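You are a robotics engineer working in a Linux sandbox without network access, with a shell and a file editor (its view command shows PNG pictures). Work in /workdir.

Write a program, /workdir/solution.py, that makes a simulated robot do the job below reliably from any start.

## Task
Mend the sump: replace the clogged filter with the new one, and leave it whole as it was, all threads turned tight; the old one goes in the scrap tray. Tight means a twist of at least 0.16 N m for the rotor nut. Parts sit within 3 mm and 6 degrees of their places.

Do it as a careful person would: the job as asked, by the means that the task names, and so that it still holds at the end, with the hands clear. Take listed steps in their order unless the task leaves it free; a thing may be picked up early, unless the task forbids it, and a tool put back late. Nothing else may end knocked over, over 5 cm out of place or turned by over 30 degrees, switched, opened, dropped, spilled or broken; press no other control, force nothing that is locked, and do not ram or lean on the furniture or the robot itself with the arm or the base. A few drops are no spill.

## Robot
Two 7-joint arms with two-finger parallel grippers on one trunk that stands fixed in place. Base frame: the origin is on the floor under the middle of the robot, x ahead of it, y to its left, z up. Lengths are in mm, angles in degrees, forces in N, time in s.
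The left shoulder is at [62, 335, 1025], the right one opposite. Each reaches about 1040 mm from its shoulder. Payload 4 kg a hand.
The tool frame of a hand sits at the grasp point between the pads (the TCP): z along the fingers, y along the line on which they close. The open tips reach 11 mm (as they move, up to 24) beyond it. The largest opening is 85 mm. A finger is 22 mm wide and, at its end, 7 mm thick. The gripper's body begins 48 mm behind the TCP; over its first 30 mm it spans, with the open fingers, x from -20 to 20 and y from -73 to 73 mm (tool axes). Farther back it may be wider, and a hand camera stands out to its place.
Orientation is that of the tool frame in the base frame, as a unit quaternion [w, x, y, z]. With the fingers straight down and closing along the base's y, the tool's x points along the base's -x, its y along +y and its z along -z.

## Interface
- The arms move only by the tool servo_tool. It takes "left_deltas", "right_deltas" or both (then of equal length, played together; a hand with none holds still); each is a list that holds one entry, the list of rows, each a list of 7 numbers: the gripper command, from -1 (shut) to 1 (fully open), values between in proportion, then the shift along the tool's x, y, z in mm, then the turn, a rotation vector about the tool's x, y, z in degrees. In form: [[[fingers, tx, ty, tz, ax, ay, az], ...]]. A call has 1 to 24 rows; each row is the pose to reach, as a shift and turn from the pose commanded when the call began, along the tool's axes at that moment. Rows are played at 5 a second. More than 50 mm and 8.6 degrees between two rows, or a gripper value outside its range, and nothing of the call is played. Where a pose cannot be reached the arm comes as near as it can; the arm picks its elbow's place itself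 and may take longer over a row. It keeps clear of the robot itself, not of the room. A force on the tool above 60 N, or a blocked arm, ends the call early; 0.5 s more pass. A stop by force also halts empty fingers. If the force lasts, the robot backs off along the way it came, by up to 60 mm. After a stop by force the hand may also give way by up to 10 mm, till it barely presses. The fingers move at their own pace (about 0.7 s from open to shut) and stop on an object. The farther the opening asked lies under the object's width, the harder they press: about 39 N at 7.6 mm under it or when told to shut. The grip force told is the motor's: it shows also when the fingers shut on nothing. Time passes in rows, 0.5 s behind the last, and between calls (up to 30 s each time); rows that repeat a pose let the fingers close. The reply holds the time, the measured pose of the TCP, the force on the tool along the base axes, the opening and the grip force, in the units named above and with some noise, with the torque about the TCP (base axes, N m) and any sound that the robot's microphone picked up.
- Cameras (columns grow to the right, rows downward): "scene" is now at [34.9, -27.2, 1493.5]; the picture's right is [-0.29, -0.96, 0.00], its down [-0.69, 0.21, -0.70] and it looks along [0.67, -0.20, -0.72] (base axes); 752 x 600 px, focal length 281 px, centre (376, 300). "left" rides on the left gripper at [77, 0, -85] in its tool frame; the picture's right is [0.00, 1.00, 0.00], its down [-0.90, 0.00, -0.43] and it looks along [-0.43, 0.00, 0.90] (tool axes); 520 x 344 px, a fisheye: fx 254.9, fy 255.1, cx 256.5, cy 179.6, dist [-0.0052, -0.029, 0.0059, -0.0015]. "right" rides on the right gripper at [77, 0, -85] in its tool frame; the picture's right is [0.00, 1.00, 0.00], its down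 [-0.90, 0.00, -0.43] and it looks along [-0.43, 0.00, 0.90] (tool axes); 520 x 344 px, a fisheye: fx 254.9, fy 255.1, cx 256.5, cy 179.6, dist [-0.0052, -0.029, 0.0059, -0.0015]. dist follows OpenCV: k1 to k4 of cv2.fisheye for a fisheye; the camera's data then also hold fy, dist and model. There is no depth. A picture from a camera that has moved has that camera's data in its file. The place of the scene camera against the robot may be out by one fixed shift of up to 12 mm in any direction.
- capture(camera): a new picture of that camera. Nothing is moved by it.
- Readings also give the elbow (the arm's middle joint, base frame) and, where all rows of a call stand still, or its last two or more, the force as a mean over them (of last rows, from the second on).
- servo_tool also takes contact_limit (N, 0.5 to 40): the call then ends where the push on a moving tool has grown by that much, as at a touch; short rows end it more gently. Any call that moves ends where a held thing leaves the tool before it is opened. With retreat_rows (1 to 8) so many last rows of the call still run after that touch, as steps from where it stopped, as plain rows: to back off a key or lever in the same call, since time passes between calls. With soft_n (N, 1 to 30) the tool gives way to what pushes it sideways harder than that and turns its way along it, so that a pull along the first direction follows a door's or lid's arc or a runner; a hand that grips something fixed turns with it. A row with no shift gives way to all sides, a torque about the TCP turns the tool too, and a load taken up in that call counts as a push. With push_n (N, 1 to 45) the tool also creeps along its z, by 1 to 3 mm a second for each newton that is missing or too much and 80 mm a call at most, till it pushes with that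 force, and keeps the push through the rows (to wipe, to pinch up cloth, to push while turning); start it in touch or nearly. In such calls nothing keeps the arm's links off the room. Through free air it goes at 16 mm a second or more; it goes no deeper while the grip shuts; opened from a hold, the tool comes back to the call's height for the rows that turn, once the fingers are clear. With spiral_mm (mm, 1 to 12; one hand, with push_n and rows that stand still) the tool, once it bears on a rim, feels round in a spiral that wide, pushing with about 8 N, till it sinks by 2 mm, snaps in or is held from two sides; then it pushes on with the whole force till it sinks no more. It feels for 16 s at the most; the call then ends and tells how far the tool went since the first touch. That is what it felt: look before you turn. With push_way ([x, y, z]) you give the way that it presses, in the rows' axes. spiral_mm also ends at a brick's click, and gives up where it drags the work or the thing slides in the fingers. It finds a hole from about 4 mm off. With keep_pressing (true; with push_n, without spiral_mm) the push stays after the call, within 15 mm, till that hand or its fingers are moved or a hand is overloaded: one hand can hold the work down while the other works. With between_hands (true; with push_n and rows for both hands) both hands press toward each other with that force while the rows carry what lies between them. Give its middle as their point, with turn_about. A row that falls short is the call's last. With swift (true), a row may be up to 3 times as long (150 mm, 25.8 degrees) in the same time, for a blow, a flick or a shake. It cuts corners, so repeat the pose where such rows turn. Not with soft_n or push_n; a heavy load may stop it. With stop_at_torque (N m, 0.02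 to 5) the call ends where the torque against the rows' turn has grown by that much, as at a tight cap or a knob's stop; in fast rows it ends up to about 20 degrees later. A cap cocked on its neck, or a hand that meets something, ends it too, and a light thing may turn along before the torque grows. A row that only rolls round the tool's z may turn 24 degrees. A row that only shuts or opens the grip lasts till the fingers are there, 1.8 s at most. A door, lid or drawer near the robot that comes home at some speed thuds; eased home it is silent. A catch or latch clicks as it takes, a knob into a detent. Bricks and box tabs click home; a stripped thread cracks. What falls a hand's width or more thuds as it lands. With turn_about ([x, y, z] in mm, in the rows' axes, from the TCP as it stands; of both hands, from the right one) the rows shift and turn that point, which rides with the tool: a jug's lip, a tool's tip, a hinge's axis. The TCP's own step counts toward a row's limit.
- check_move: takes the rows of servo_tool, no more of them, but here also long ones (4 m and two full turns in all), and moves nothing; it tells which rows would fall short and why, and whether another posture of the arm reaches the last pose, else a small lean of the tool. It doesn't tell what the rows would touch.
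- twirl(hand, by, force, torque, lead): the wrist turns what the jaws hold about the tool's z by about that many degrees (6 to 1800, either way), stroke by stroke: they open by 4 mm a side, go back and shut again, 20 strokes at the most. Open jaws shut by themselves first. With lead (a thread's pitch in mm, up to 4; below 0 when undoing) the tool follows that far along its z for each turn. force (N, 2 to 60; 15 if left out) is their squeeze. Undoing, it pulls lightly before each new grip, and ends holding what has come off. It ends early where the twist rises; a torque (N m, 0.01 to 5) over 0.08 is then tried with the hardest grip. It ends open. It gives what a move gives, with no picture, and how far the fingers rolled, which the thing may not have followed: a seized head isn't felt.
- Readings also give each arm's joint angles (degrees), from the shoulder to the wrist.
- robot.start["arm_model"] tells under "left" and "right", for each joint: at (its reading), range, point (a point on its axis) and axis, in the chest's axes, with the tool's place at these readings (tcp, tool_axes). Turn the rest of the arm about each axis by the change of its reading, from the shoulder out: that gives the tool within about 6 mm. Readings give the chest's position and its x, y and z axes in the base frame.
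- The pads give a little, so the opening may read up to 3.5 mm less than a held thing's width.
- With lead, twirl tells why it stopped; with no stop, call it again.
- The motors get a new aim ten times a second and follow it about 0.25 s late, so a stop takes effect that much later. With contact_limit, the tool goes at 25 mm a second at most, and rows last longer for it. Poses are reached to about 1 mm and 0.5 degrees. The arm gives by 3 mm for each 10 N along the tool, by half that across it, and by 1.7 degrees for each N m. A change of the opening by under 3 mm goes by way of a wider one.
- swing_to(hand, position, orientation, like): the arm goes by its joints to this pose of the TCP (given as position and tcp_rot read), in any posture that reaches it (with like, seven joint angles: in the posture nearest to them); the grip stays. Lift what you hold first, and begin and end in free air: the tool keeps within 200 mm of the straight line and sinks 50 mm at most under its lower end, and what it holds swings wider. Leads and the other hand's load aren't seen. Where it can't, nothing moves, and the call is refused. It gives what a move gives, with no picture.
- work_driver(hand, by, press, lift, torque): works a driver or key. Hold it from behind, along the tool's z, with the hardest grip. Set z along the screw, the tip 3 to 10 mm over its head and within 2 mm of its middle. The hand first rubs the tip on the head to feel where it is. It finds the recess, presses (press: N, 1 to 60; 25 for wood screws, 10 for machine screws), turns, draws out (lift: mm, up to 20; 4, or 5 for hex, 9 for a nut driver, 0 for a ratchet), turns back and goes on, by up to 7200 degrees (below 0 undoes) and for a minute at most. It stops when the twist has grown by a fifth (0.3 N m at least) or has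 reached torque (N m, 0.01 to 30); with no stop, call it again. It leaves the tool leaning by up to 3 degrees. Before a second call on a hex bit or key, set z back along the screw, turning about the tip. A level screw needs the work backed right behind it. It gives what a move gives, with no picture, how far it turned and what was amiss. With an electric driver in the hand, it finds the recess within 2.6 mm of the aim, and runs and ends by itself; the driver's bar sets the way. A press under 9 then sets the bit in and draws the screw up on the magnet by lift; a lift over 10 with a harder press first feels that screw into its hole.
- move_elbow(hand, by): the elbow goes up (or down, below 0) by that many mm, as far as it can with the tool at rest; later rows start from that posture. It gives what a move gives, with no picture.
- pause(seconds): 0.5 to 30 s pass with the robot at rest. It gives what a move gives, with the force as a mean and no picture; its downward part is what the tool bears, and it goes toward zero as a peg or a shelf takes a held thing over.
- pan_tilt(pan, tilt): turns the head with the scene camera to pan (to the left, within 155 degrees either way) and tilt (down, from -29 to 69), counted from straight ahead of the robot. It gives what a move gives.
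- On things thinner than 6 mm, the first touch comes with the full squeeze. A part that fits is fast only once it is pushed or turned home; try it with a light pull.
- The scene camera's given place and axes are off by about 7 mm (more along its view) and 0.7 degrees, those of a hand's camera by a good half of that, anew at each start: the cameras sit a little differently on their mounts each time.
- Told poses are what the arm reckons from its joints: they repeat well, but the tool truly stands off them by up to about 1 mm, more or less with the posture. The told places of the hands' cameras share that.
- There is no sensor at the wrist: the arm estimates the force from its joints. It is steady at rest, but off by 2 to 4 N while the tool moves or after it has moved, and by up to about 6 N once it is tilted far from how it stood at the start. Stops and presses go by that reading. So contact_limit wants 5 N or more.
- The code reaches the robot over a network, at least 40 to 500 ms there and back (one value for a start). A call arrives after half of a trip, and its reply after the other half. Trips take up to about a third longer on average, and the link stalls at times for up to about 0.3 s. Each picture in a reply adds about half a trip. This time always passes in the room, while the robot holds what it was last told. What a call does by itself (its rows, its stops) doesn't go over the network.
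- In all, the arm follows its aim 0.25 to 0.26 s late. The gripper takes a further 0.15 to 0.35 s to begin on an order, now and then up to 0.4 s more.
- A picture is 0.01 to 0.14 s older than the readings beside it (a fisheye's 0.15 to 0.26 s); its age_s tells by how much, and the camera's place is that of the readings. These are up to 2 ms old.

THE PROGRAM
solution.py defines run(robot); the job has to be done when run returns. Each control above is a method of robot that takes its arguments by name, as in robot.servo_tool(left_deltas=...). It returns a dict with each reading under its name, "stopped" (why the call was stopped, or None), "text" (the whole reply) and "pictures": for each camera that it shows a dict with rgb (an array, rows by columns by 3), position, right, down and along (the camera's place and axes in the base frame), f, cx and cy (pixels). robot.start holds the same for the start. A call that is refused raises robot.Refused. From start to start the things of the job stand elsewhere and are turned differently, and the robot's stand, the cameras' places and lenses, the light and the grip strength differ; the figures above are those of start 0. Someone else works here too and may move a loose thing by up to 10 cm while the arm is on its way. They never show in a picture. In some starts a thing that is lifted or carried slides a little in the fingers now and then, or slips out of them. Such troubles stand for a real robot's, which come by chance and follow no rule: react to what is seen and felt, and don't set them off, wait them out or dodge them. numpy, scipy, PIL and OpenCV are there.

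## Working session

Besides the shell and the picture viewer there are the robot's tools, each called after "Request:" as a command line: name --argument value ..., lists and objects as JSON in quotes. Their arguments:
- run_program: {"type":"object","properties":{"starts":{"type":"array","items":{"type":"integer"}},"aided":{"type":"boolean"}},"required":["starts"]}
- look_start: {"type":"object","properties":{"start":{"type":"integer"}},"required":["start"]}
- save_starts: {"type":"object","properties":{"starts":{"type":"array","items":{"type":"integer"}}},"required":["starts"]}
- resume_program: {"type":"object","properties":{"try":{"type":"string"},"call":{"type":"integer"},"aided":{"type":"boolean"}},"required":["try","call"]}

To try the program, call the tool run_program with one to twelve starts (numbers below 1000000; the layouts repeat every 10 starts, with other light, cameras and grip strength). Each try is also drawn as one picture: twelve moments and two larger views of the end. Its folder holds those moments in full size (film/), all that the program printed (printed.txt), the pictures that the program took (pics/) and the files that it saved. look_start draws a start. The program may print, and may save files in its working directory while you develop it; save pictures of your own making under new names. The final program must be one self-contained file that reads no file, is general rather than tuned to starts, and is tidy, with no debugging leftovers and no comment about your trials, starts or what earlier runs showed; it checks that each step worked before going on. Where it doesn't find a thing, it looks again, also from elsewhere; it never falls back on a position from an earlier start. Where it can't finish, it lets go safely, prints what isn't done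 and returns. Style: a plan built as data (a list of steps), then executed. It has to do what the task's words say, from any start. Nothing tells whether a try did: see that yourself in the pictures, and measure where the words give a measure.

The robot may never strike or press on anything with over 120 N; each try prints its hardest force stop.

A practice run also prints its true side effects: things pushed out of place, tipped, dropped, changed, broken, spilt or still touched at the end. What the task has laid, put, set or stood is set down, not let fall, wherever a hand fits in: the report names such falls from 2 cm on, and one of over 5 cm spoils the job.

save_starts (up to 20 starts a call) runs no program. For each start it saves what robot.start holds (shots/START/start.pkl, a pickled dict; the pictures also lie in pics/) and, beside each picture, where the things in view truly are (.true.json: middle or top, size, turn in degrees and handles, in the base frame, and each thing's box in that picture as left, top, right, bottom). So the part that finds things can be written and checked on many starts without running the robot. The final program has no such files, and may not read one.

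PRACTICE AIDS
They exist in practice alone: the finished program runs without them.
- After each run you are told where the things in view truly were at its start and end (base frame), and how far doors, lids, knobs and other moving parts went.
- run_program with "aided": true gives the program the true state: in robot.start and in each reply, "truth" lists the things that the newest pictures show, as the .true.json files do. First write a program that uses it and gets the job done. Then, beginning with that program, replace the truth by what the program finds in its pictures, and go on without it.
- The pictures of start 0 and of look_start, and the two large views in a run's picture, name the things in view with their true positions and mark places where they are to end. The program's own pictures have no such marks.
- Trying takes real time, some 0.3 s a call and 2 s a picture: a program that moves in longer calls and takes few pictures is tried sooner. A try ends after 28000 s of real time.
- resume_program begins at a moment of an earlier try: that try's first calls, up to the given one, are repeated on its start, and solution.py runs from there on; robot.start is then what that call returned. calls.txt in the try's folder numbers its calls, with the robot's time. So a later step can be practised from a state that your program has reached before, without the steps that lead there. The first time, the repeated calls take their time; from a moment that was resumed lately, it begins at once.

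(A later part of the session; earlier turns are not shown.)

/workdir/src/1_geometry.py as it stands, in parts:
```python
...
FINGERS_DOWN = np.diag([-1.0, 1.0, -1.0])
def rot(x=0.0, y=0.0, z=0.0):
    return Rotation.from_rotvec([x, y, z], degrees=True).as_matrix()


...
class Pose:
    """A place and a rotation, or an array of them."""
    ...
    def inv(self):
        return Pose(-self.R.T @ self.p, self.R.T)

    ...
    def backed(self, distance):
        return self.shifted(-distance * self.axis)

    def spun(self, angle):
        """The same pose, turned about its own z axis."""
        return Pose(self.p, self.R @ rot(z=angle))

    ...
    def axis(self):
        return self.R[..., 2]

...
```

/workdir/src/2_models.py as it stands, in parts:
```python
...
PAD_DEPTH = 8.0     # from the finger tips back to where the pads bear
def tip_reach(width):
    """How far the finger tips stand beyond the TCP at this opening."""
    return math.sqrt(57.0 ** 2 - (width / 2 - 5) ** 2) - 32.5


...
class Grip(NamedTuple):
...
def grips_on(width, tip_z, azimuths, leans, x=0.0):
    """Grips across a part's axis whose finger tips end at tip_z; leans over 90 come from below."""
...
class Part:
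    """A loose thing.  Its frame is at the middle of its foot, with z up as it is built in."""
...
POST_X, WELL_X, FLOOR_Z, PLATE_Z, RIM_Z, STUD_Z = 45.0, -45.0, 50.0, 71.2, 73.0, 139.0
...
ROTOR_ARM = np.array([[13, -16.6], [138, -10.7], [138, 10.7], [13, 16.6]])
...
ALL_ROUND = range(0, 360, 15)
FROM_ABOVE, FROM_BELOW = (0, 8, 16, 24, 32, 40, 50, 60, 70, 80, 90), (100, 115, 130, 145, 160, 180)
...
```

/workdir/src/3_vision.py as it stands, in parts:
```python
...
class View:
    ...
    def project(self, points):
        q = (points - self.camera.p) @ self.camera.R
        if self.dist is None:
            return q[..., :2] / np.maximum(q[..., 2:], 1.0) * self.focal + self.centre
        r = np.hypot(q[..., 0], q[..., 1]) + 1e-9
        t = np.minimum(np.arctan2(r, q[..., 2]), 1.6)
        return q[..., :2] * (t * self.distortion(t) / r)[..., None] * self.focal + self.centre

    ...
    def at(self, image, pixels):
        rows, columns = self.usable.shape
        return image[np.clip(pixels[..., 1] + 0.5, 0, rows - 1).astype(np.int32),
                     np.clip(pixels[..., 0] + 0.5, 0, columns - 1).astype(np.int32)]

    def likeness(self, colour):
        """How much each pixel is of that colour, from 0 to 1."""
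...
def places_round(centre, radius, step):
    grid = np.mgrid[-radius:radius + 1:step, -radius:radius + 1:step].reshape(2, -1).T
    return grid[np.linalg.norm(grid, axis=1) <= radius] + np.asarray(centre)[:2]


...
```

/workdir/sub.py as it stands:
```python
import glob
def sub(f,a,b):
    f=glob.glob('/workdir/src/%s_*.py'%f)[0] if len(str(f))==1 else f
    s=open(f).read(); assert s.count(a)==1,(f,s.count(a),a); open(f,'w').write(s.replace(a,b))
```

```bash
cd /workdir && cat dev.py t9.py t15.py t12.py hl; ls runs | tail -30
```

```text
import glob,pickle,time,sys
from PIL import Image,ImageDraw
exec(''.join(open(f).read() for f in sorted(glob.glob('/workdir/src/[1-9]_*.py'))))
from geo import tile
def overlay(view,items,crop=None,s=2,text=''):
    H,W=view.usable.shape
    im=(255*(view.rgb/255.)**.7); im[view.usable==0]*=[1,.6,.6]
    m=Image.fromarray(im.astype('uint8')).resize((int(W*s),int(H*s)),Image.BICUBIC); d=ImageDraw.Draw(m)
    for shape,pose in items:
        if pose is None: continue
        P,T,o=shape.outline(pose.inv()(view.camera.p))
        for (u,v),k in zip((view.project(pose(P))+.5)*s,o): d.ellipse([u-.8,v-.8,u+.8,v+.8],fill=(255,0,0) if k else (255,255,0))
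    if crop: m=m.crop([int(k*s) for k in crop])
    ImageDraw.Draw(m).text((3,3),text,fill=(0,255,255)); return m
def ps(p): return 'None' if p is None else '%s yaw %.1f tilt %.1f'%(p.p.round(1),p.yaw,p.tilt)
def drawmap(b,extra=(),text=''):
    im=np.zeros(b.green.shape+(3,),np.uint8); im[b.top()>0]=(60,60,60); im[b.green>0]=(60,130,60)
    im[b.footprint(HOUSING,b.sump)]=(150,150,150)
    for p,pose in b.where.items():
        if b.height(p.shape,pose)<10: im[b.footprint(p.shape,pose)]=(200,60,60)
    for p,pose in b.kept.items(): im[b.footprint(p.shape,pose)]=(80,120,255)
    i,j=b.index(b.arm.shoulder); cv2.circle(im,(int(j),int(i)),140,(255,255,0),1)
    m=Image.fromarray(im[125:275,30:285][::-1,::-1]).resize((510,300),Image.NEAREST); ImageDraw.Draw(m).text((3,3),text); return m
PARTS={p.name:p for p in (NUT,ROTOR,BASKET,STRAINER,OLD_FILTER,NEW_FILTER,TRAY,LEAFLET)}
def V(run,n):
    d=pickle.load(open('/workdir/runs/%s/v%03d.pkl'%(run,n),'rb')); pic=dict(d['pic']); pic['rgb']=cv2.imdecode(pic['rgb'],1)
    v=View(pic,d['cast']); v.camera=Pose(*d['camera']); v.hand=Pose(*d['hand']); v.mask_fingers(d['w']); v.d=d
    v.where={PARTS[k]:Pose(*p) for k,p in (d['where'] or {}).items()}; v.sump=d['sump'] and Pose(*d['sump'])
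    v.held=d['held'] and PARTS[d['held']]; v.grip=d['held'] and Pose(*d['grip'])
    v.truth={('new filter' if t['name']=='filter' else t['name']):t for t in d['truth'] or [] if 'centre' in t}
    return v
def true_pose(v,part):
    t=v.truth.get(part.name)
    return t and Pose(t['centre'][:2]+[t['foot_top_z'][0]],rot(z=t['yaw']))
def nums(run): return sorted(int(f[-7:-4]) for f in glob.glob('/workdir/runs/%s/v*.pkl'%run))
def rectify(v,pose,z,xr,yr,s=5,grid=10):
    xs=np.arange(xr[0],xr[1],1/s); ys=np.arange(yr[1],yr[0],-1/s); X,Y=np.meshgrid(xs,ys)
    px=np.float32(v.project(pose(np.dstack([X,Y,np.full(X.shape,z)]))))
    im=cv2.remap(v.rgb,px[...,0],px[...,1],cv2.INTER_CUBIC); lo,hi=np.percentile(im,[1,99.5]); im=(np.clip((im-lo)/(hi-lo),0,1)**.8*255).astype('uint8')
    m=Image.fromarray(im); d=ImageDraw.Draw(m)
    for x in range(int(np.ceil(xr[0]/grid))*grid,xr[1],grid):
        d.text(((x-xr[0])*s-5,0),str(x),fill=(255,255,0))
        for y in range(int(np.ceil(yr[0]/grid))*grid,yr[1],grid):
            u,w=(x-xr[0])*s,(yr[1]-y)*s; d.ellipse([u-1,w-1,u+1,w+1],fill=(255,0,0))
    return m
def rebuild(run,n):
    s=int(run.split('start')[1])%10
    class R: start=pickle.load(open(f'/workdir/shots/{s}/start.pkl','rb'))
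    J=Job(R); J.arm=J.arms[1]; v=V(run,n); b=J.bench=Bench(v.sump,J.arm)
    ns=[k for k in nums(run) if k<=n]
    corr=v.told.inv()@v.camera
    for k in ns[1:]:
        u=V(run,k); u.camera=u.told@corr; b.add_view(u)
    b.where=dict(v.where); J.arm.pose=v.hand; J.arm.width=v.d['w']
    return J,v
# kinematic dry run of the whole plan: no pictures, everything is where it is believed to be
from dev import *
import sys
def dry(s,show=True):
    run='013_start%d'%s; J,v=rebuild(run,nums(run)[11]); b=J.bench; arm=J.arm
    b.keep_room([STRAINER,ROTOR,BASKET,NUT]); tracks=[]; T=[0,0]
    def play(poses,**o):
        T[0]+=0.2*len(poses)+0.5; T[1]+=1
        prev=arm.pose
        for p in poses:
            d,a=prev.apart(p); assert d<=50 and a<=8.6,(d,a); prev=p
            if J.held:
                hp=J.held_pose(p); tracks.append((J.held,hp.p,b.height(J.held.shape,hp)))
        arm.pose=poses[-1]; arm.joints=[0]*6+[arm.wind(arm.pose)]
        if arm.opening==0: arm.width=G[0].width-1
        elif arm.opening: arm.width=arm.opening
        return None
    G=[None]; arm.play=play; arm.joints=[0]*6+[arm.wind(arm.pose)]
    rf=J.reach_for
    def reach(p,to):
        r=rf(p,to); G[0]=r[0]; return r
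    J.reach_for=reach
    def feel(goal,step):
        arm.move(goal if not J.held else goal.raised(4.5),step); return 0
    J.feel=feel
    def snap(): T[0]+=1; T[1]+=1; return v
    J.snap=snap; J.recognise=lambda p,vs,near:(1.0,near); J.find_seated=lambda p,vs:(1.0,b.seats[p])
    J.unscrew=lambda:None; arm.twirl=lambda *a,**k:'torque'
    for name,act,args in PLAN[1:]:
        t=time.process_time(); t0=T[0]; n=len(tracks)
        try: act(J,*args)
        except Trouble as e: print('   TROUBLE',name,e)
        tr=tracks[n:]
        L=sum(length(a[1][:2]-c[1][:2]) for a,c in zip(tr,tr[1:])); Hs=sum(length(a[1][:2]-c[1][:2]) for a,c in zip(tr,tr[1:]) if a[2]>35)
        if show: print('  %-50s cpu %.1f robot %.0f carry %.0f high %.0f'%(name,time.process_time()-t,T[0]-t0,L,Hs))
    J.withdraw(); print(s,'time',T)
    m=drawmap(b,text=str(s)).resize((1020,600),Image.NEAREST); d=ImageDraw.Draw(m)
    for p,q,h in tracks:
        i,j=(q[:2]-b.origin)/CELL; x,y=(284.5-j)*4,(274.5-i)*4; c={NUT:(255,140,0),ROTOR:(255,255,255),BASKET:(0,200,255),STRAINER:(255,255,0),OLD_FILTER:(0,0,0),NEW_FILTER:(255,0,255)}[p]
        r=1+h/30; d.ellipse([x-r,y-r,x+r,y+r],outline=c)
    return m.crop((0,170,1020,600))
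tile([dry(int(s),len(sys.argv)<4) for s in sys.argv[1:]],'v/a.png',2)
from dev import *
import re
res={0:[],180:[]}
for run in sorted(glob.glob('runs/01[345]_*')):
    run=run[5:]
    for l in open('runs/%s/log.txt'%run):
        if 'SEE spray rotor' not in l or 'TRUE' not in l: continue
        n=int(l[:3]); m=re.search(r'rotor (\S+) \[([^\]]*)\] y(\S+) t(\S+) TRUE .* t(\d+) ',l)
        if not m or float(m[1])<.7 or float(m[4])>2: continue
        v=V(run,n); p=Pose(np.array(m[2].split(),float),rot(z=float(m[3])))
        res[0 if int(m[5])<90 else 180].append((round(float(nozzle_contrast(p,v)),3),run,n,int(length(p.p-v.camera.p))))
for k,r in res.items(): r.sort(); print(k,len(r),r[:8] if k==0 else r[-6:],np.median([x[0] for x in r]))
from dev import *
import resource
m=lambda s:print(s,resource.getrusage(0).ru_maxrss//1024,'MB')
m('import')
run='015_start4'; vs=[V(run,n) for n in nums(run)[1:]]; m('views')
class R: start=pickle.load(open('/workdir/shots/4/start.pkl','rb'))
J=Job(R); J.arm=J.arms[1]; sump=Pose([667.8,-204.7,738.5],rot(z=-89.9)); b=J.bench=Bench(sump,J.arm)
for v in vs: b.add_view(v)
m('bench')
for part in (LEAFLET,NEW_FILTER,TRAY):
    for v in vs: J.find_on_bench(part,[v],sump.p,700,part.rests[:1])
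    m(part.name)
b.keep_room([STRAINER,ROTOR,BASKET,NUT]); m('keep')
J.find_tumbled(ROTOR,vs[:3],sump.p); m('tumbled')
J.find_on_bench(NEW_FILTER,vs[:3],sump.p,400,NEW_FILTER.rests); m('400')
#!/bin/sh
grep -v -e '    \. ' -e '     + ' /workdir/runs/$1/log.txt | cut -c1-${2:-190}
011_start9
012_start0
012_start2
012_start7
013_start0
013_start1
013_start2
013_start3
013_start4
013_start5
013_start6
013_start7
013_start8
013_start9
014_start0
014_start11
014_start12
014_start3
015_start0
015_start1
015_start10
015_start13
015_start2
015_start3
015_start4
015_start5
015_start6
015_start7
015_start8
015_start9
```

```bash
cd /workdir && for s in 5 8 13 1 0 6; do echo "=== $s"; ./hl 015_start$s 170 | tail -14; done
```

```text
=== 5
166  602.9 SEE clogged filter 0.85 [ 687.1 -386.9  765.7] y-156.7 t90.0 TRUE [657.0, -388.0, 767.0] y-86.0 t92 z730.0 0.0s
166  602.9 TROUBLE it cannot be gripped where it lies
168  608.4 SEE clogged filter 0.89 [ 687.5 -387.6  765.7] y-156.8 t90.0 TRUE [657.0, -388.0, 767.0] y-86.0 t92 z730.0 0.0s
170  612.0 SEE clogged filter 0.78 [ 686.7 -386.9  765.7] y-156.7 t90.0 TRUE [657.0, -388.0, 767.0] y-86.0 t92 z730.0 0.6s
173  619.1 SEE clogged filter 0.85 [ 686.6 -387.3  765.7] y-156.7 t90.0 TRUE [657.0, -388.0, 767.0] y-86.0 t92 z730.0 0.0s
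173  619.1 SEE clogged filter 0.82 [ 687.  -387.4  765.5] y-156.8 t90.0 TRUE [657.0, -388.0, 767.0] y-86.0 t92 z730.0 0.0s
173  619.1 TROUBLE it cannot be gripped where it lies
175  624.7 SEE clogged filter 0.87 [ 687.  -387.3  765.5] y-156.8 t90.0 TRUE [657.0, -388.0, 767.0] y-86.0 t92 z730.0 0.0s
177  628.4 SEE clogged filter 0.79 [ 686.6 -387.6  765.5] y-156.8 t90.0 TRUE [657.0, -388.0, 767.0] y-86.0 t92 z730.0 0.6s
180  635.5 SEE clogged filter 0.85 [ 686.9 -386.5  765.6] y-156.7 t90.0 TRUE [657.0, -388.0, 767.0] y-86.0 t92 z730.0 0.0s
180  635.5 SEE clogged filter 0.82 [ 686.9 -387.1  765.5] y-156.8 t90.0 TRUE [657.0, -388.0, 767.0] y-86.0 t92 z730.0 0.0s
180  635.5 TROUBLE it cannot be gripped where it lies
180  635.5 TROUBLE the clogged filter could not be put in the scrap tray
181  642.6 END
=== 8
195  664.0 SEE new filter 0.88 [848.1  29.  764.9] y-29.8 t90.0 TRUE [875.0, 12.0, 766.0] y59.0 t90 z729.0 0.0s
195  664.0 TROUBLE it cannot be gripped where it lies
197  669.0 SEE new filter 0.93 [847.7  28.9 765. ] y-29.8 t90.0 TRUE [875.0, 12.0, 766.0] y59.0 t90 z729.0 0.0s
199  672.9 SEE new filter 0.85 [847.9  29.4 765. ] y-29.8 t90.0 TRUE [875.0, 12.0, 766.0] y59.0 t90 z729.0 0.0s
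202  679.8 SEE new filter 0.92 [848.2  29.1 765.1] y-29.8 t90.0 TRUE [875.0, 12.0, 766.0] y59.0 t90 z729.0 0.0s
202  679.8 SEE new filter 0.90 [847.9  29.  765. ] y-29.8 t90.0 TRUE [875.0, 12.0, 766.0] y59.0 t90 z729.0 0.0s
202  679.8 TROUBLE it cannot be gripped where it lies
204  685.0 SEE new filter 0.92 [847.8  28.9 765.1] y-29.8 t90.0 TRUE [875.0, 12.0, 766.0] y59.0 t90 z729.0 0.0s
206  689.0 SEE new filter 0.86 [847.7  29.2 765. ] y-29.8 t90.0 TRUE [875.0, 12.0, 766.0] y59.0 t90 z729.0 0.0s
209  695.7 SEE new filter 0.90 [848.1  29.2 765.1] y-29.8 t90.0 TRUE [875.0, 12.0, 766.0] y59.0 t90 z729.0 0.0s
209  695.7 SEE new filter 0.89 [847.8  29.  765. ] y-29.8 t90.0 TRUE [875.0, 12.0, 766.0] y59.0 t90 z729.0 0.0s
209  695.7 TROUBLE it cannot be gripped where it lies
209  695.7 TROUBLE the new filter could not be put in the sump
211  705.3 END
=== 13
179  615.3 SEE new filter 0.95 [ 800.2 -113.2  765.4] y-98.2 t90.0 TRUE [799.0, -144.0, 766.0] y178.0 t90 z730.0 0.0s
179  615.3 TROUBLE it cannot be gripped where it lies
181  621.0 SEE new filter 0.94 [ 800.5 -112.8  765.4] y-98.2 t90.0 TRUE [799.0, -144.0, 766.0] y178.0 t90 z730.0 0.0s
183  624.7 SEE new filter 0.99 [ 800.1 -113.2  765.3] y-98.2 t90.0 TRUE [799.0, -144.0, 766.0] y178.0 t90 z730.0 0.0s
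186  631.3 SEE new filter 1.00 [ 800.3 -113.1  765.5] y-98.2 t90.0 TRUE [799.0, -144.0, 766.0] y178.0 t90 z730.0 0.0s
186  631.3 SEE new filter 0.97 [ 800.3 -113.   765.5] y-98.2 t90.0 TRUE [799.0, -144.0, 766.0] y178.0 t90 z730.0 0.0s
186  631.3 TROUBLE it cannot be gripped where it lies
188  636.9 SEE new filter 0.91 [ 800.2 -113.   765.5] y-98.2 t90.0 TRUE [799.0, -144.0, 766.0] y178.0 t90 z730.0 0.0s
190  640.6 SEE new filter 1.00 [ 800.2 -113.3  765.4] y-98.2 t90.0 TRUE [799.0, -144.0, 766.0] y178.0 t90 z730.0 0.0s
193  647.3 SEE new filter 0.98 [ 800.1 -113.2  765.5] y-98.2 t90.0 TRUE [799.0, -144.0, 766.0] y178.0 t90 z730.0 0.0s
193  647.3 SEE new filter 0.96 [ 800.2 -113.2  765.4] y-98.2 t90.0 TRUE [799.0, -144.0, 766.0] y178.0 t90 z730.0 0.0s
193  647.3 TROUBLE it cannot be gripped where it lies
193  647.3 TROUBLE the new filter could not be put in the sump
194  655.0 END
=== 1
288  876.4 SEE spray rotor 1.08 [ 752.6 -303.8  739.2] y-169.7 t0.0 TRUE [752.0, -304.0, 751.0] y-170.0 t0 z740.0 0.1s
288  876.4 TROUBLE it cannot be gripped where it lies
290  883.9 SEE spray rotor 1.14 [ 752.5 -303.9  739.3] y-169.7 t0.0 TRUE [752.0, -304.0, 751.0] y-170.0 t0 z740.0 0.0s
292  887.7 SEE spray rotor 1.08 [ 752.3 -303.8  739.2] y-169.7 t0.0 TRUE [752.0, -304.0, 751.0] y-170.0 t0 z740.0 0.0s
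295  894.4 SEE spray rotor 1.10 [ 753.  -303.5  739.2] y-169.7 t0.0 TRUE [752.0, -304.0, 751.0] y-170.0 t0 z740.0 0.0s
295  894.4 SEE spray rotor 1.10 [ 752.6 -303.8  739.4] y-169.7 t0.0 TRUE [752.0, -304.0, 751.0] y-170.0 t0 z740.0 0.0s
295  894.4 TROUBLE it cannot be gripped where it lies
297  900.6 SEE spray rotor 1.13 [ 752.6 -303.9  739.4] y-169.7 t0.0 TRUE [752.0, -304.0, 751.0] y-170.0 t0 z740.0 0.0s
299  904.5 SEE spray rotor 1.06 [ 752.8 -303.6  739.4] y-169.7 t0.0 TRUE [752.0, -304.0, 751.0] y-170.0 t0 z740.0 0.0s
302  911.3 SEE spray rotor 1.07 [ 752.8 -303.7  739.3] y-169.7 t0.0 TRUE [752.0, -304.0, 751.0] y-170.0 t0 z740.0 0.0s
302  911.3 SEE spray rotor 1.08 [ 752.7 -303.8  739.4] y-169.7 t0.0 TRUE [752.0, -304.0, 751.0] y-170.0 t0 z740.0 0.1s
302  911.3 TROUBLE it cannot be gripped where it lies
302  911.3 TROUBLE the spray rotor could not be put in the sump
303  919.8 END
=== 0
348 1024.7 SEE spray rotor 1.02 [ 832.1 -139.9  738.9] y-74.6 t0.0 TRUE [832.0, -141.0, 751.0] y-75.0 t180 z740.0 0.0s
348 1024.7 TROUBLE it cannot be gripped where it lies
350 1030.7 SEE spray rotor 1.03 [ 832.  -139.8  739. ] y-74.6 t0.0 TRUE [832.0, -141.0, 751.0] y-75.0 t180 z740.0 0.0s
352 1034.4 SEE spray rotor 0.98 [ 831.8 -139.8  738.9] y-74.7 t0.0 TRUE [832.0, -141.0, 751.0] y-75.0 t180 z740.0 0.0s
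355 1041.1 SEE spray rotor 1.02 [ 832.2 -140.3  738.9] y-74.6 t0.0 TRUE [832.0, -141.0, 751.0] y-75.0 t180 z740.0 0.0s
355 1041.1 SEE spray rotor 1.00 [ 832.  -140.   738.7] y-74.6 t0.0 TRUE [832.0, -141.0, 751.0] y-75.0 t180 z740.0 0.0s
355 1041.1 TROUBLE it cannot be gripped where it lies
357 1047.2 SEE spray rotor 1.03 [ 832.2 -140.1  738.8] y-74.6 t0.0 TRUE [832.0, -141.0, 751.0] y-75.0 t180 z740.0 0.0s
359 1051.0 SEE spray rotor 1.00 [ 832.1 -140.3  738.7] y-74.7 t0.0 TRUE [832.0, -141.0, 751.0] y-75.0 t180 z740.0 0.0s
362 1057.5 SEE spray rotor 1.01 [ 832.3 -139.6  738.7] y-74.6 t0.0 TRUE [832.0, -141.0, 751.0] y-75.0 t180 z740.0 0.0s
362 1057.5 SEE spray rotor 1.01 [ 832.2 -140.   739. ] y-74.6 t0.0 TRUE [832.0, -141.0, 751.0] y-75.0 t180 z740.0 0.0s
362 1057.5 TROUBLE it cannot be gripped where it lies
362 1057.5 TROUBLE the spray rotor could not be put in the sump
364 1066.6 END
=== 6
301  886.4 SEE rotor nut 0.64 [ 730.3 -334.5  755.4] y27.9 t90.0 TRUE [724.0, -324.0, 748.0] y-66.0 t0 z740.0 0.5s
304  893.8 SEE rotor nut 1.19 [ 724.  -324.1  739.7] y0.7 t0.0 TRUE [724.0, -324.0, 748.0] y-66.0 t0 z740.0 0.0s
304  893.8 SEE rotor nut 0.98 [ 724.  -323.8  739.6] y0.7 t0.0 TRUE [724.0, -324.0, 748.0] y-66.0 t0 z740.0 0.0s
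304  893.8 PLAN rotor nut on the bench lean 50 open 41 wind 111 -> [ 668.2 -384.9  739.6] y-90.0 t0.0 wind 9 2.3s
307  907.1 SEE rotor nut 1.15 [ 723.3 -324.   739.6] y0.4 t0.0 TRUE [724.0, -324.0, 748.0] y-66.0 t0 z740.0 0.0s
315  929.8 TROUBLE the arm was stopped: stopped in row 12 (right hand): the force on the tool passed its limit at 70 N (the readings are from after the stop); the command
317  937.1 TROUBLE the arm was stopped: stopped in row 14 (right hand): the force on the tool passed its limit at 68 N (the readings are from after the stop); the command
319  944.3 TROUBLE the arm was stopped: stopped in row 14 (right hand): the force on the tool passed its limit at 66 N (the readings are from after the stop); the command
321  951.6 TROUBLE the arm was stopped: stopped in row 14 (right hand): the force on the tool passed its limit at 68 N (the readings are from after the stop); the command
323  958.8 TROUBLE the arm was stopped: stopped in row 14 (right hand): the force on the tool passed its limit at 68 N (the readings are from after the stop); the command
325  966.0 TROUBLE the arm was stopped: stopped in row 14 (right hand): the force on the tool passed its limit at 68 N (the readings are from after the stop); the command
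325  966.0 TROUBLE the rotor nut could not be put in the sump
327  973.1 TROUBLE the arm was stopped: stopped in row 14 (right hand): the force on the tool passed its limit at 66 N (the readings are from after the stop); the command
333  984.9 END
```

```bash
cd /workdir && cat t14.py; grep -h "SEE spray rotor" runs/015_start3/log.txt | cut -c1-150 | tail -8;  grep -h "SEE spray rotor" runs/014_start3/log.txt | cut -c1-150 | tail -8
```

```text
from dev import *
ims=[]
for run,n in [('015_start1',260),('014_start11',220),('014_start11',218),('014_start0',53),('015_start3',262),('015_start0',324)]:
    n=min(nums(run),key=lambda k:abs(k-n)); v=V(run,n); p=true_pose(v,ROTOR)
    p=refine(ROTOR.shape,p,[v],LEVEL)
    ims.append(rectify(v,p,18.5,(-145,145),(-22,22),5,10))
tile(ims,'v/a.png',1)
254  761.5 SEE spray rotor 0.95 [ 809.9 -240.7  739.2] y-123.6 t0.0 TRUE [809.0, -241.0, 751.0] y-124.0 t180 z740.0 0.1s
256  765.2 SEE spray rotor 1.01 [ 810.  -240.9  739.1] y-123.6 t0.0 TRUE [809.0, -241.0, 751.0] y-124.0 t180 z740.0 0.0s
259  771.6 SEE spray rotor 1.00 [ 810.2 -240.6  739.2] y-123.5 t0.0 TRUE [809.0, -241.0, 751.0] y-124.0 t180 z740.0 0.0s
259  771.6 SEE spray rotor 0.99 [ 810.  -240.7  739.3] y-123.6 t0.0 TRUE [809.0, -241.0, 751.0] y-124.0 t180 z740.0 0.0s
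262  780.5 SEE spray rotor 1.06 [ 809.8 -240.8  739.5] y-123.6 t0.0 TRUE [809.0, -241.0, 751.0] y-124.0 t180 z740.0 0.0s
277  808.7 SEE spray rotor 0.79 [ 669.2 -149.8  841.1] y-89.9 t0.0 TRUE [669.0, -150.0, 853.0] y-90.0 t180 z842.0 1.9s
301  849.6 SEE spray rotor 0.75 [ 668.7 -149.6  841. ] y-89.9 t0.0 TRUE [669.0, -150.0, 853.0] y-90.0 t180 z842.0 2.0s
303  855.3 SEE spray rotor 0.81 [ 669.3 -149.2  841.1] y-89.9 t0.0 TRUE [669.0, -150.0, 853.0] y-90.0 t180 z842.0 0.2s
 73  386.6 SEE spray rotor 1.06 [ 714.3 -434.7  739.4] y-179.9 t0.4 TRUE [714.0, -435.0, 751.0] y180.0 t0 z740.0 0.0s
200  626.6 SEE spray rotor 1.13 [ 714.5 -435.   739.5] y-180.0 t0.4 TRUE [714.0, -435.0, 751.0] y180.0 t0 z740.0 0.0s
202  628.9 SEE spray rotor 1.08 [ 714.7 -435.   739.6] y-179.9 t0.4 TRUE [714.0, -435.0, 751.0] y180.0 t0 z740.0 0.0s
222  667.4 SEE spray rotor 0.96 [ 668.9 -149.2  841.5] y-89.9 t0.0 TRUE [668.0, -150.0, 853.0] y-90.0 t0 z842.0 0.1s
259  925.3 SEE spray rotor 0.76 [ 669.2 -149.3  841.4] y-89.9 t0.0 TRUE [668.0, -150.0, 853.0] y-90.0 t0 z842.0 1.5s
261  930.4 SEE spray rotor 0.74 [ 668.8 -148.9  841.4] y-89.9 t0.0 TRUE [668.0, -150.0, 853.0] y-90.0 t0 z842.0 1.6s
264  938.5 SEE spray rotor 0.66 [ 669.2 -149.8  841.4] y-89.8 t0.0 TRUE [668.0, -150.0, 853.0] y-90.0 t0 z842.0 2.0s
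264  938.5 SEE spray rotor 0.71 [ 669.  -149.4  841.3] y-89.8 t0.0 TRUE [668.0, -150.0, 853.0] y-90.0 t0 z842.0 5.8s
```

```bash
cd /workdir && python3 t14.py && echo ok
```

```text
ok
```

View /workdir/v/a.png

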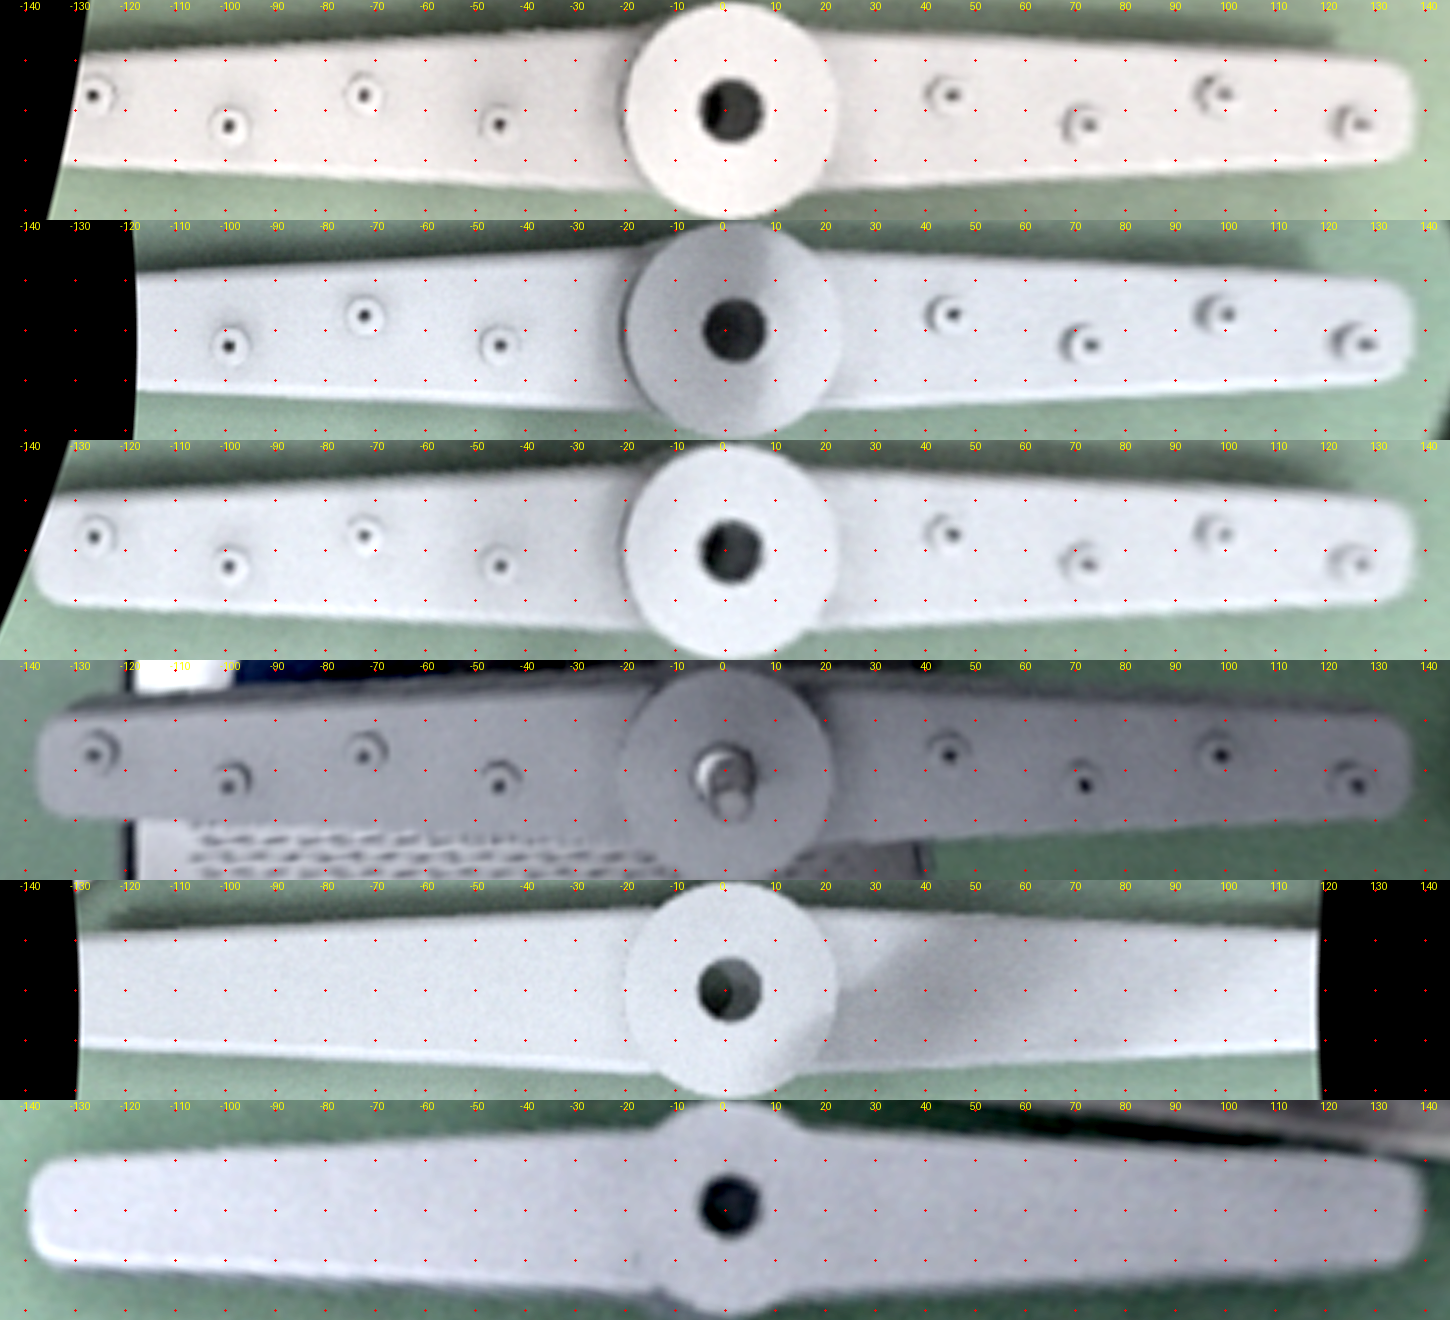

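```bash
cd /workdir && rm -rf src_015 && cp -r src src_015 && cat > e2.py <<'EOF'
from sub import sub
# ---- models
sub(2,'''    pose: Pose      # of the tool, in the frame of the part
    width: float
    lean: float     # from the part's axis
''','''    pose: Pose              # of the tool, in the frame of the part
    width: float
    lean: float             # from the part's axis
    cost: float = 0.0       # of holding the part less well than it can be held
    askew: Pose = None      # of the open tool, if the part is to turn as the fingers shut

    def taking(self, pose):
        """Where the hand goes to take the part from this pose."""
        return pose @ (self.askew or self.pose)

    def rolled(self, angle):
        """The same grip, taken with the hand leaning toward one of its fingers."""
        tips = Pose((0, 0, tip_reach(self.width)))
        return self._replace(askew=self.pose @ tips @ Pose(R=rot(x=angle)) @ tips.inv(), cost=20 + abs(angle))
''')
sub(2,'''            grips.append(Grip(pads.backed(tip_reach(width) - PAD_DEPTH), width, lean))
    return grips
''','''            grips.append(Grip(pads.backed(tip_reach(width) - PAD_DEPTH), width, lean))
    return grips


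def grips_endwise(z0, z1, tip_x, azimuths):
    """Grips on a part's top and bottom faces whose finger tips end tip_x short of its axis."""
    hands = [Pose((0, 0, (z0 + z1) / 2), rot(z=azimuth) @ rot(y=90) @ FINGERS_DOWN).spun(spin)
             for azimuth in azimuths for spin in (90, -90)]
    return [Grip(hand.backed(tip_reach(z1 - z0) + tip_x), z1 - z0, 90, 30.0) for hand in hands]
''')
sub(2,'''    grips = grips_on(52, 47, ALL_ROUND, FROM_ABOVE) + grips_on(48, 30, ALL_ROUND, FROM_BELOW)
    return Part(name, shape, [0, 90, 180], (WELL_X, 0, 6), 44, grips, exposed)
''','''    grips = (grips_on(52, 47, ALL_ROUND, FROM_ABOVE) + grips_on(48, 30, ALL_ROUND, FROM_BELOW)
             + grips_endwise(0, 62.5, -2, ALL_ROUND))
    return Part(name, shape, [0, 90, 180], (WELL_X, 0, 6), 44, grips, exposed)


def rotor_arm_grips(x):
    """Grips across either arm of the rotor, this far from its hub."""
    width = 2 * np.interp(x - 8, ROTOR_ARM[:2, 0], -ROTOR_ARM[:2, 1])
    return [grip._replace(cost=0.4 * x) for side in (x, -x)
            for grip in grips_on(width, 5, (0, 180), FROM_ABOVE[:5], side)]


def rotor_grips():
    rolled = [grip.rolled(roll) for roll in (-18, -9, 9, 18)
              for grip in grips_on(42, 2 + abs(roll) / 2, (0, 180), FROM_ABOVE[:4])]
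    return (grips_on(42, 4, (0, 180), FROM_ABOVE[:6]) + rolled
            + [grip for x in (45, 75, 110) for grip in rotor_arm_grips(x)])
''')
sub(2,'''grips_on(32, 5, ALL_ROUND, FROM_ABOVE) + grips_on(32, 14, ALL_ROUND, FROM_BELOW))''',
'''grips_on(32, 5, ALL_ROUND, FROM_ABOVE) + grips_on(32, 14, ALL_ROUND, FROM_BELOW)
           + grips_endwise(0, 17, -5, ALL_ROUND))''')
sub(2,'''37, grips_on(42, 4, (0, 180), FROM_ABOVE[:6]))
ROTOR_ARM_GRIPS = [grip for x in (-70, 70) for grip in grips_on(28, 5, (0, 180), FROM_ABOVE[:3], x)]
''','''37, rotor_grips())
ROTOR_END_GRIPS = grips_endwise(3, 19, 85, [0])
NOZZLES = np.array([(s * x, s * y, 19) for x, y in ((45, 3), (72, -3), (99, 3), (126, -3)) for s in (1, -1)])
''')
sub(2,'''grips_on(26, 44, ALL_ROUND, FROM_ABOVE) + grips_on(36, 28, ALL_ROUND, FROM_BELOW),''',
'''grips_on(26, 44, ALL_ROUND, FROM_ABOVE) + grips_on(36, 28, ALL_ROUND, FROM_BELOW)
              + grips_endwise(0, 61, -6, ALL_ROUND),''')
# ---- vision
sub(3,'''    total, weight = 0.0, 1e-6
    for view in views:
        pixels = view.project(many(shape.core))
        use = view.at(view.usable, pixels)
        like = cv2.dilate(view.likeness(shape.colour), np.ones((5, 5)))
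        total, weight = total + (view.at(like, pixels) * use).sum(1), weight + use.sum(1)
    return total / weight
''','''    total, weight = np.zeros(len(many.p)), np.full(len(many.p), 1e-6)
    for view in views:
        like = cv2.dilate(view.likeness(shape.colour), np.ones((5, 5)))
        for some in np.array_split(np.arange(len(total)), 1 + len(total) // 20000):
            pixels = view.project(many[some](shape.core))
            use = view.at(view.usable, pixels)
            total[some] += (view.at(like, pixels) * use).sum(1)
            weight[some] += use.sum(1)
    return total / weight
''')
sub(3,"step = min(20.0, 600.0 / shape.radius)","step = np.clip(600.0 / shape.radius, 3.5, 20.0)")
sub(3,'''def calibrate(views''','''def nozzle_contrast(rotor, view):
    """How much darker than round about the picture is where an upright rotor has its nozzles."""
    patch = np.c_[places_round((0, 0), 3, 0.5), np.zeros(len(places_round((0, 0), 3, 0.5)))]
    pixels = view.project(rotor((NOZZLES[:, None] + patch).reshape(-1, 3))).reshape(len(NOZZLES), -1, 2)
    light = view.at(np.log(view.smooth.mean(-1)), pixels)
    contrast = (np.median(light, axis=1) - light.min(1))[view.at(view.usable, pixels).all(1)]
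    return np.median(contrast) if len(contrast) > 2 else math.nan


def calibrate(views''')
EOF
python3 e2.py && python3 t15.py && python3 t12.py
```

```text
0 195 [(0.058, '015_start7', 60, 276), (0.117, '015_start7', 48, 232), (0.123, '015_start7', 65, 275), (0.125, '013_start7', 46, 232), (0.128, '015_start7', 65, 275), (0.14, '013_start7', 184, 232), (0.142, '015_start7', 62, 275), (0.144, '013_start0', 58, 317)] 0.406
180 52 [(0.02, '015_start9', 67, 344), (0.021, '015_start0', 345, 242), (0.021, '015_start9', 74, 234), (0.021, '015_start9', 284, 170), (0.023, '015_start9', 71, 233), (0.025, '015_start9', 93, 173)] 0.014
import 91 MB
views 146 MB
bench 161 MB
leaflet 296 MB
new filter 296 MB
scrap tray 304 MB
keep 379 MB
tumbled 379 MB
400 386 MB
```

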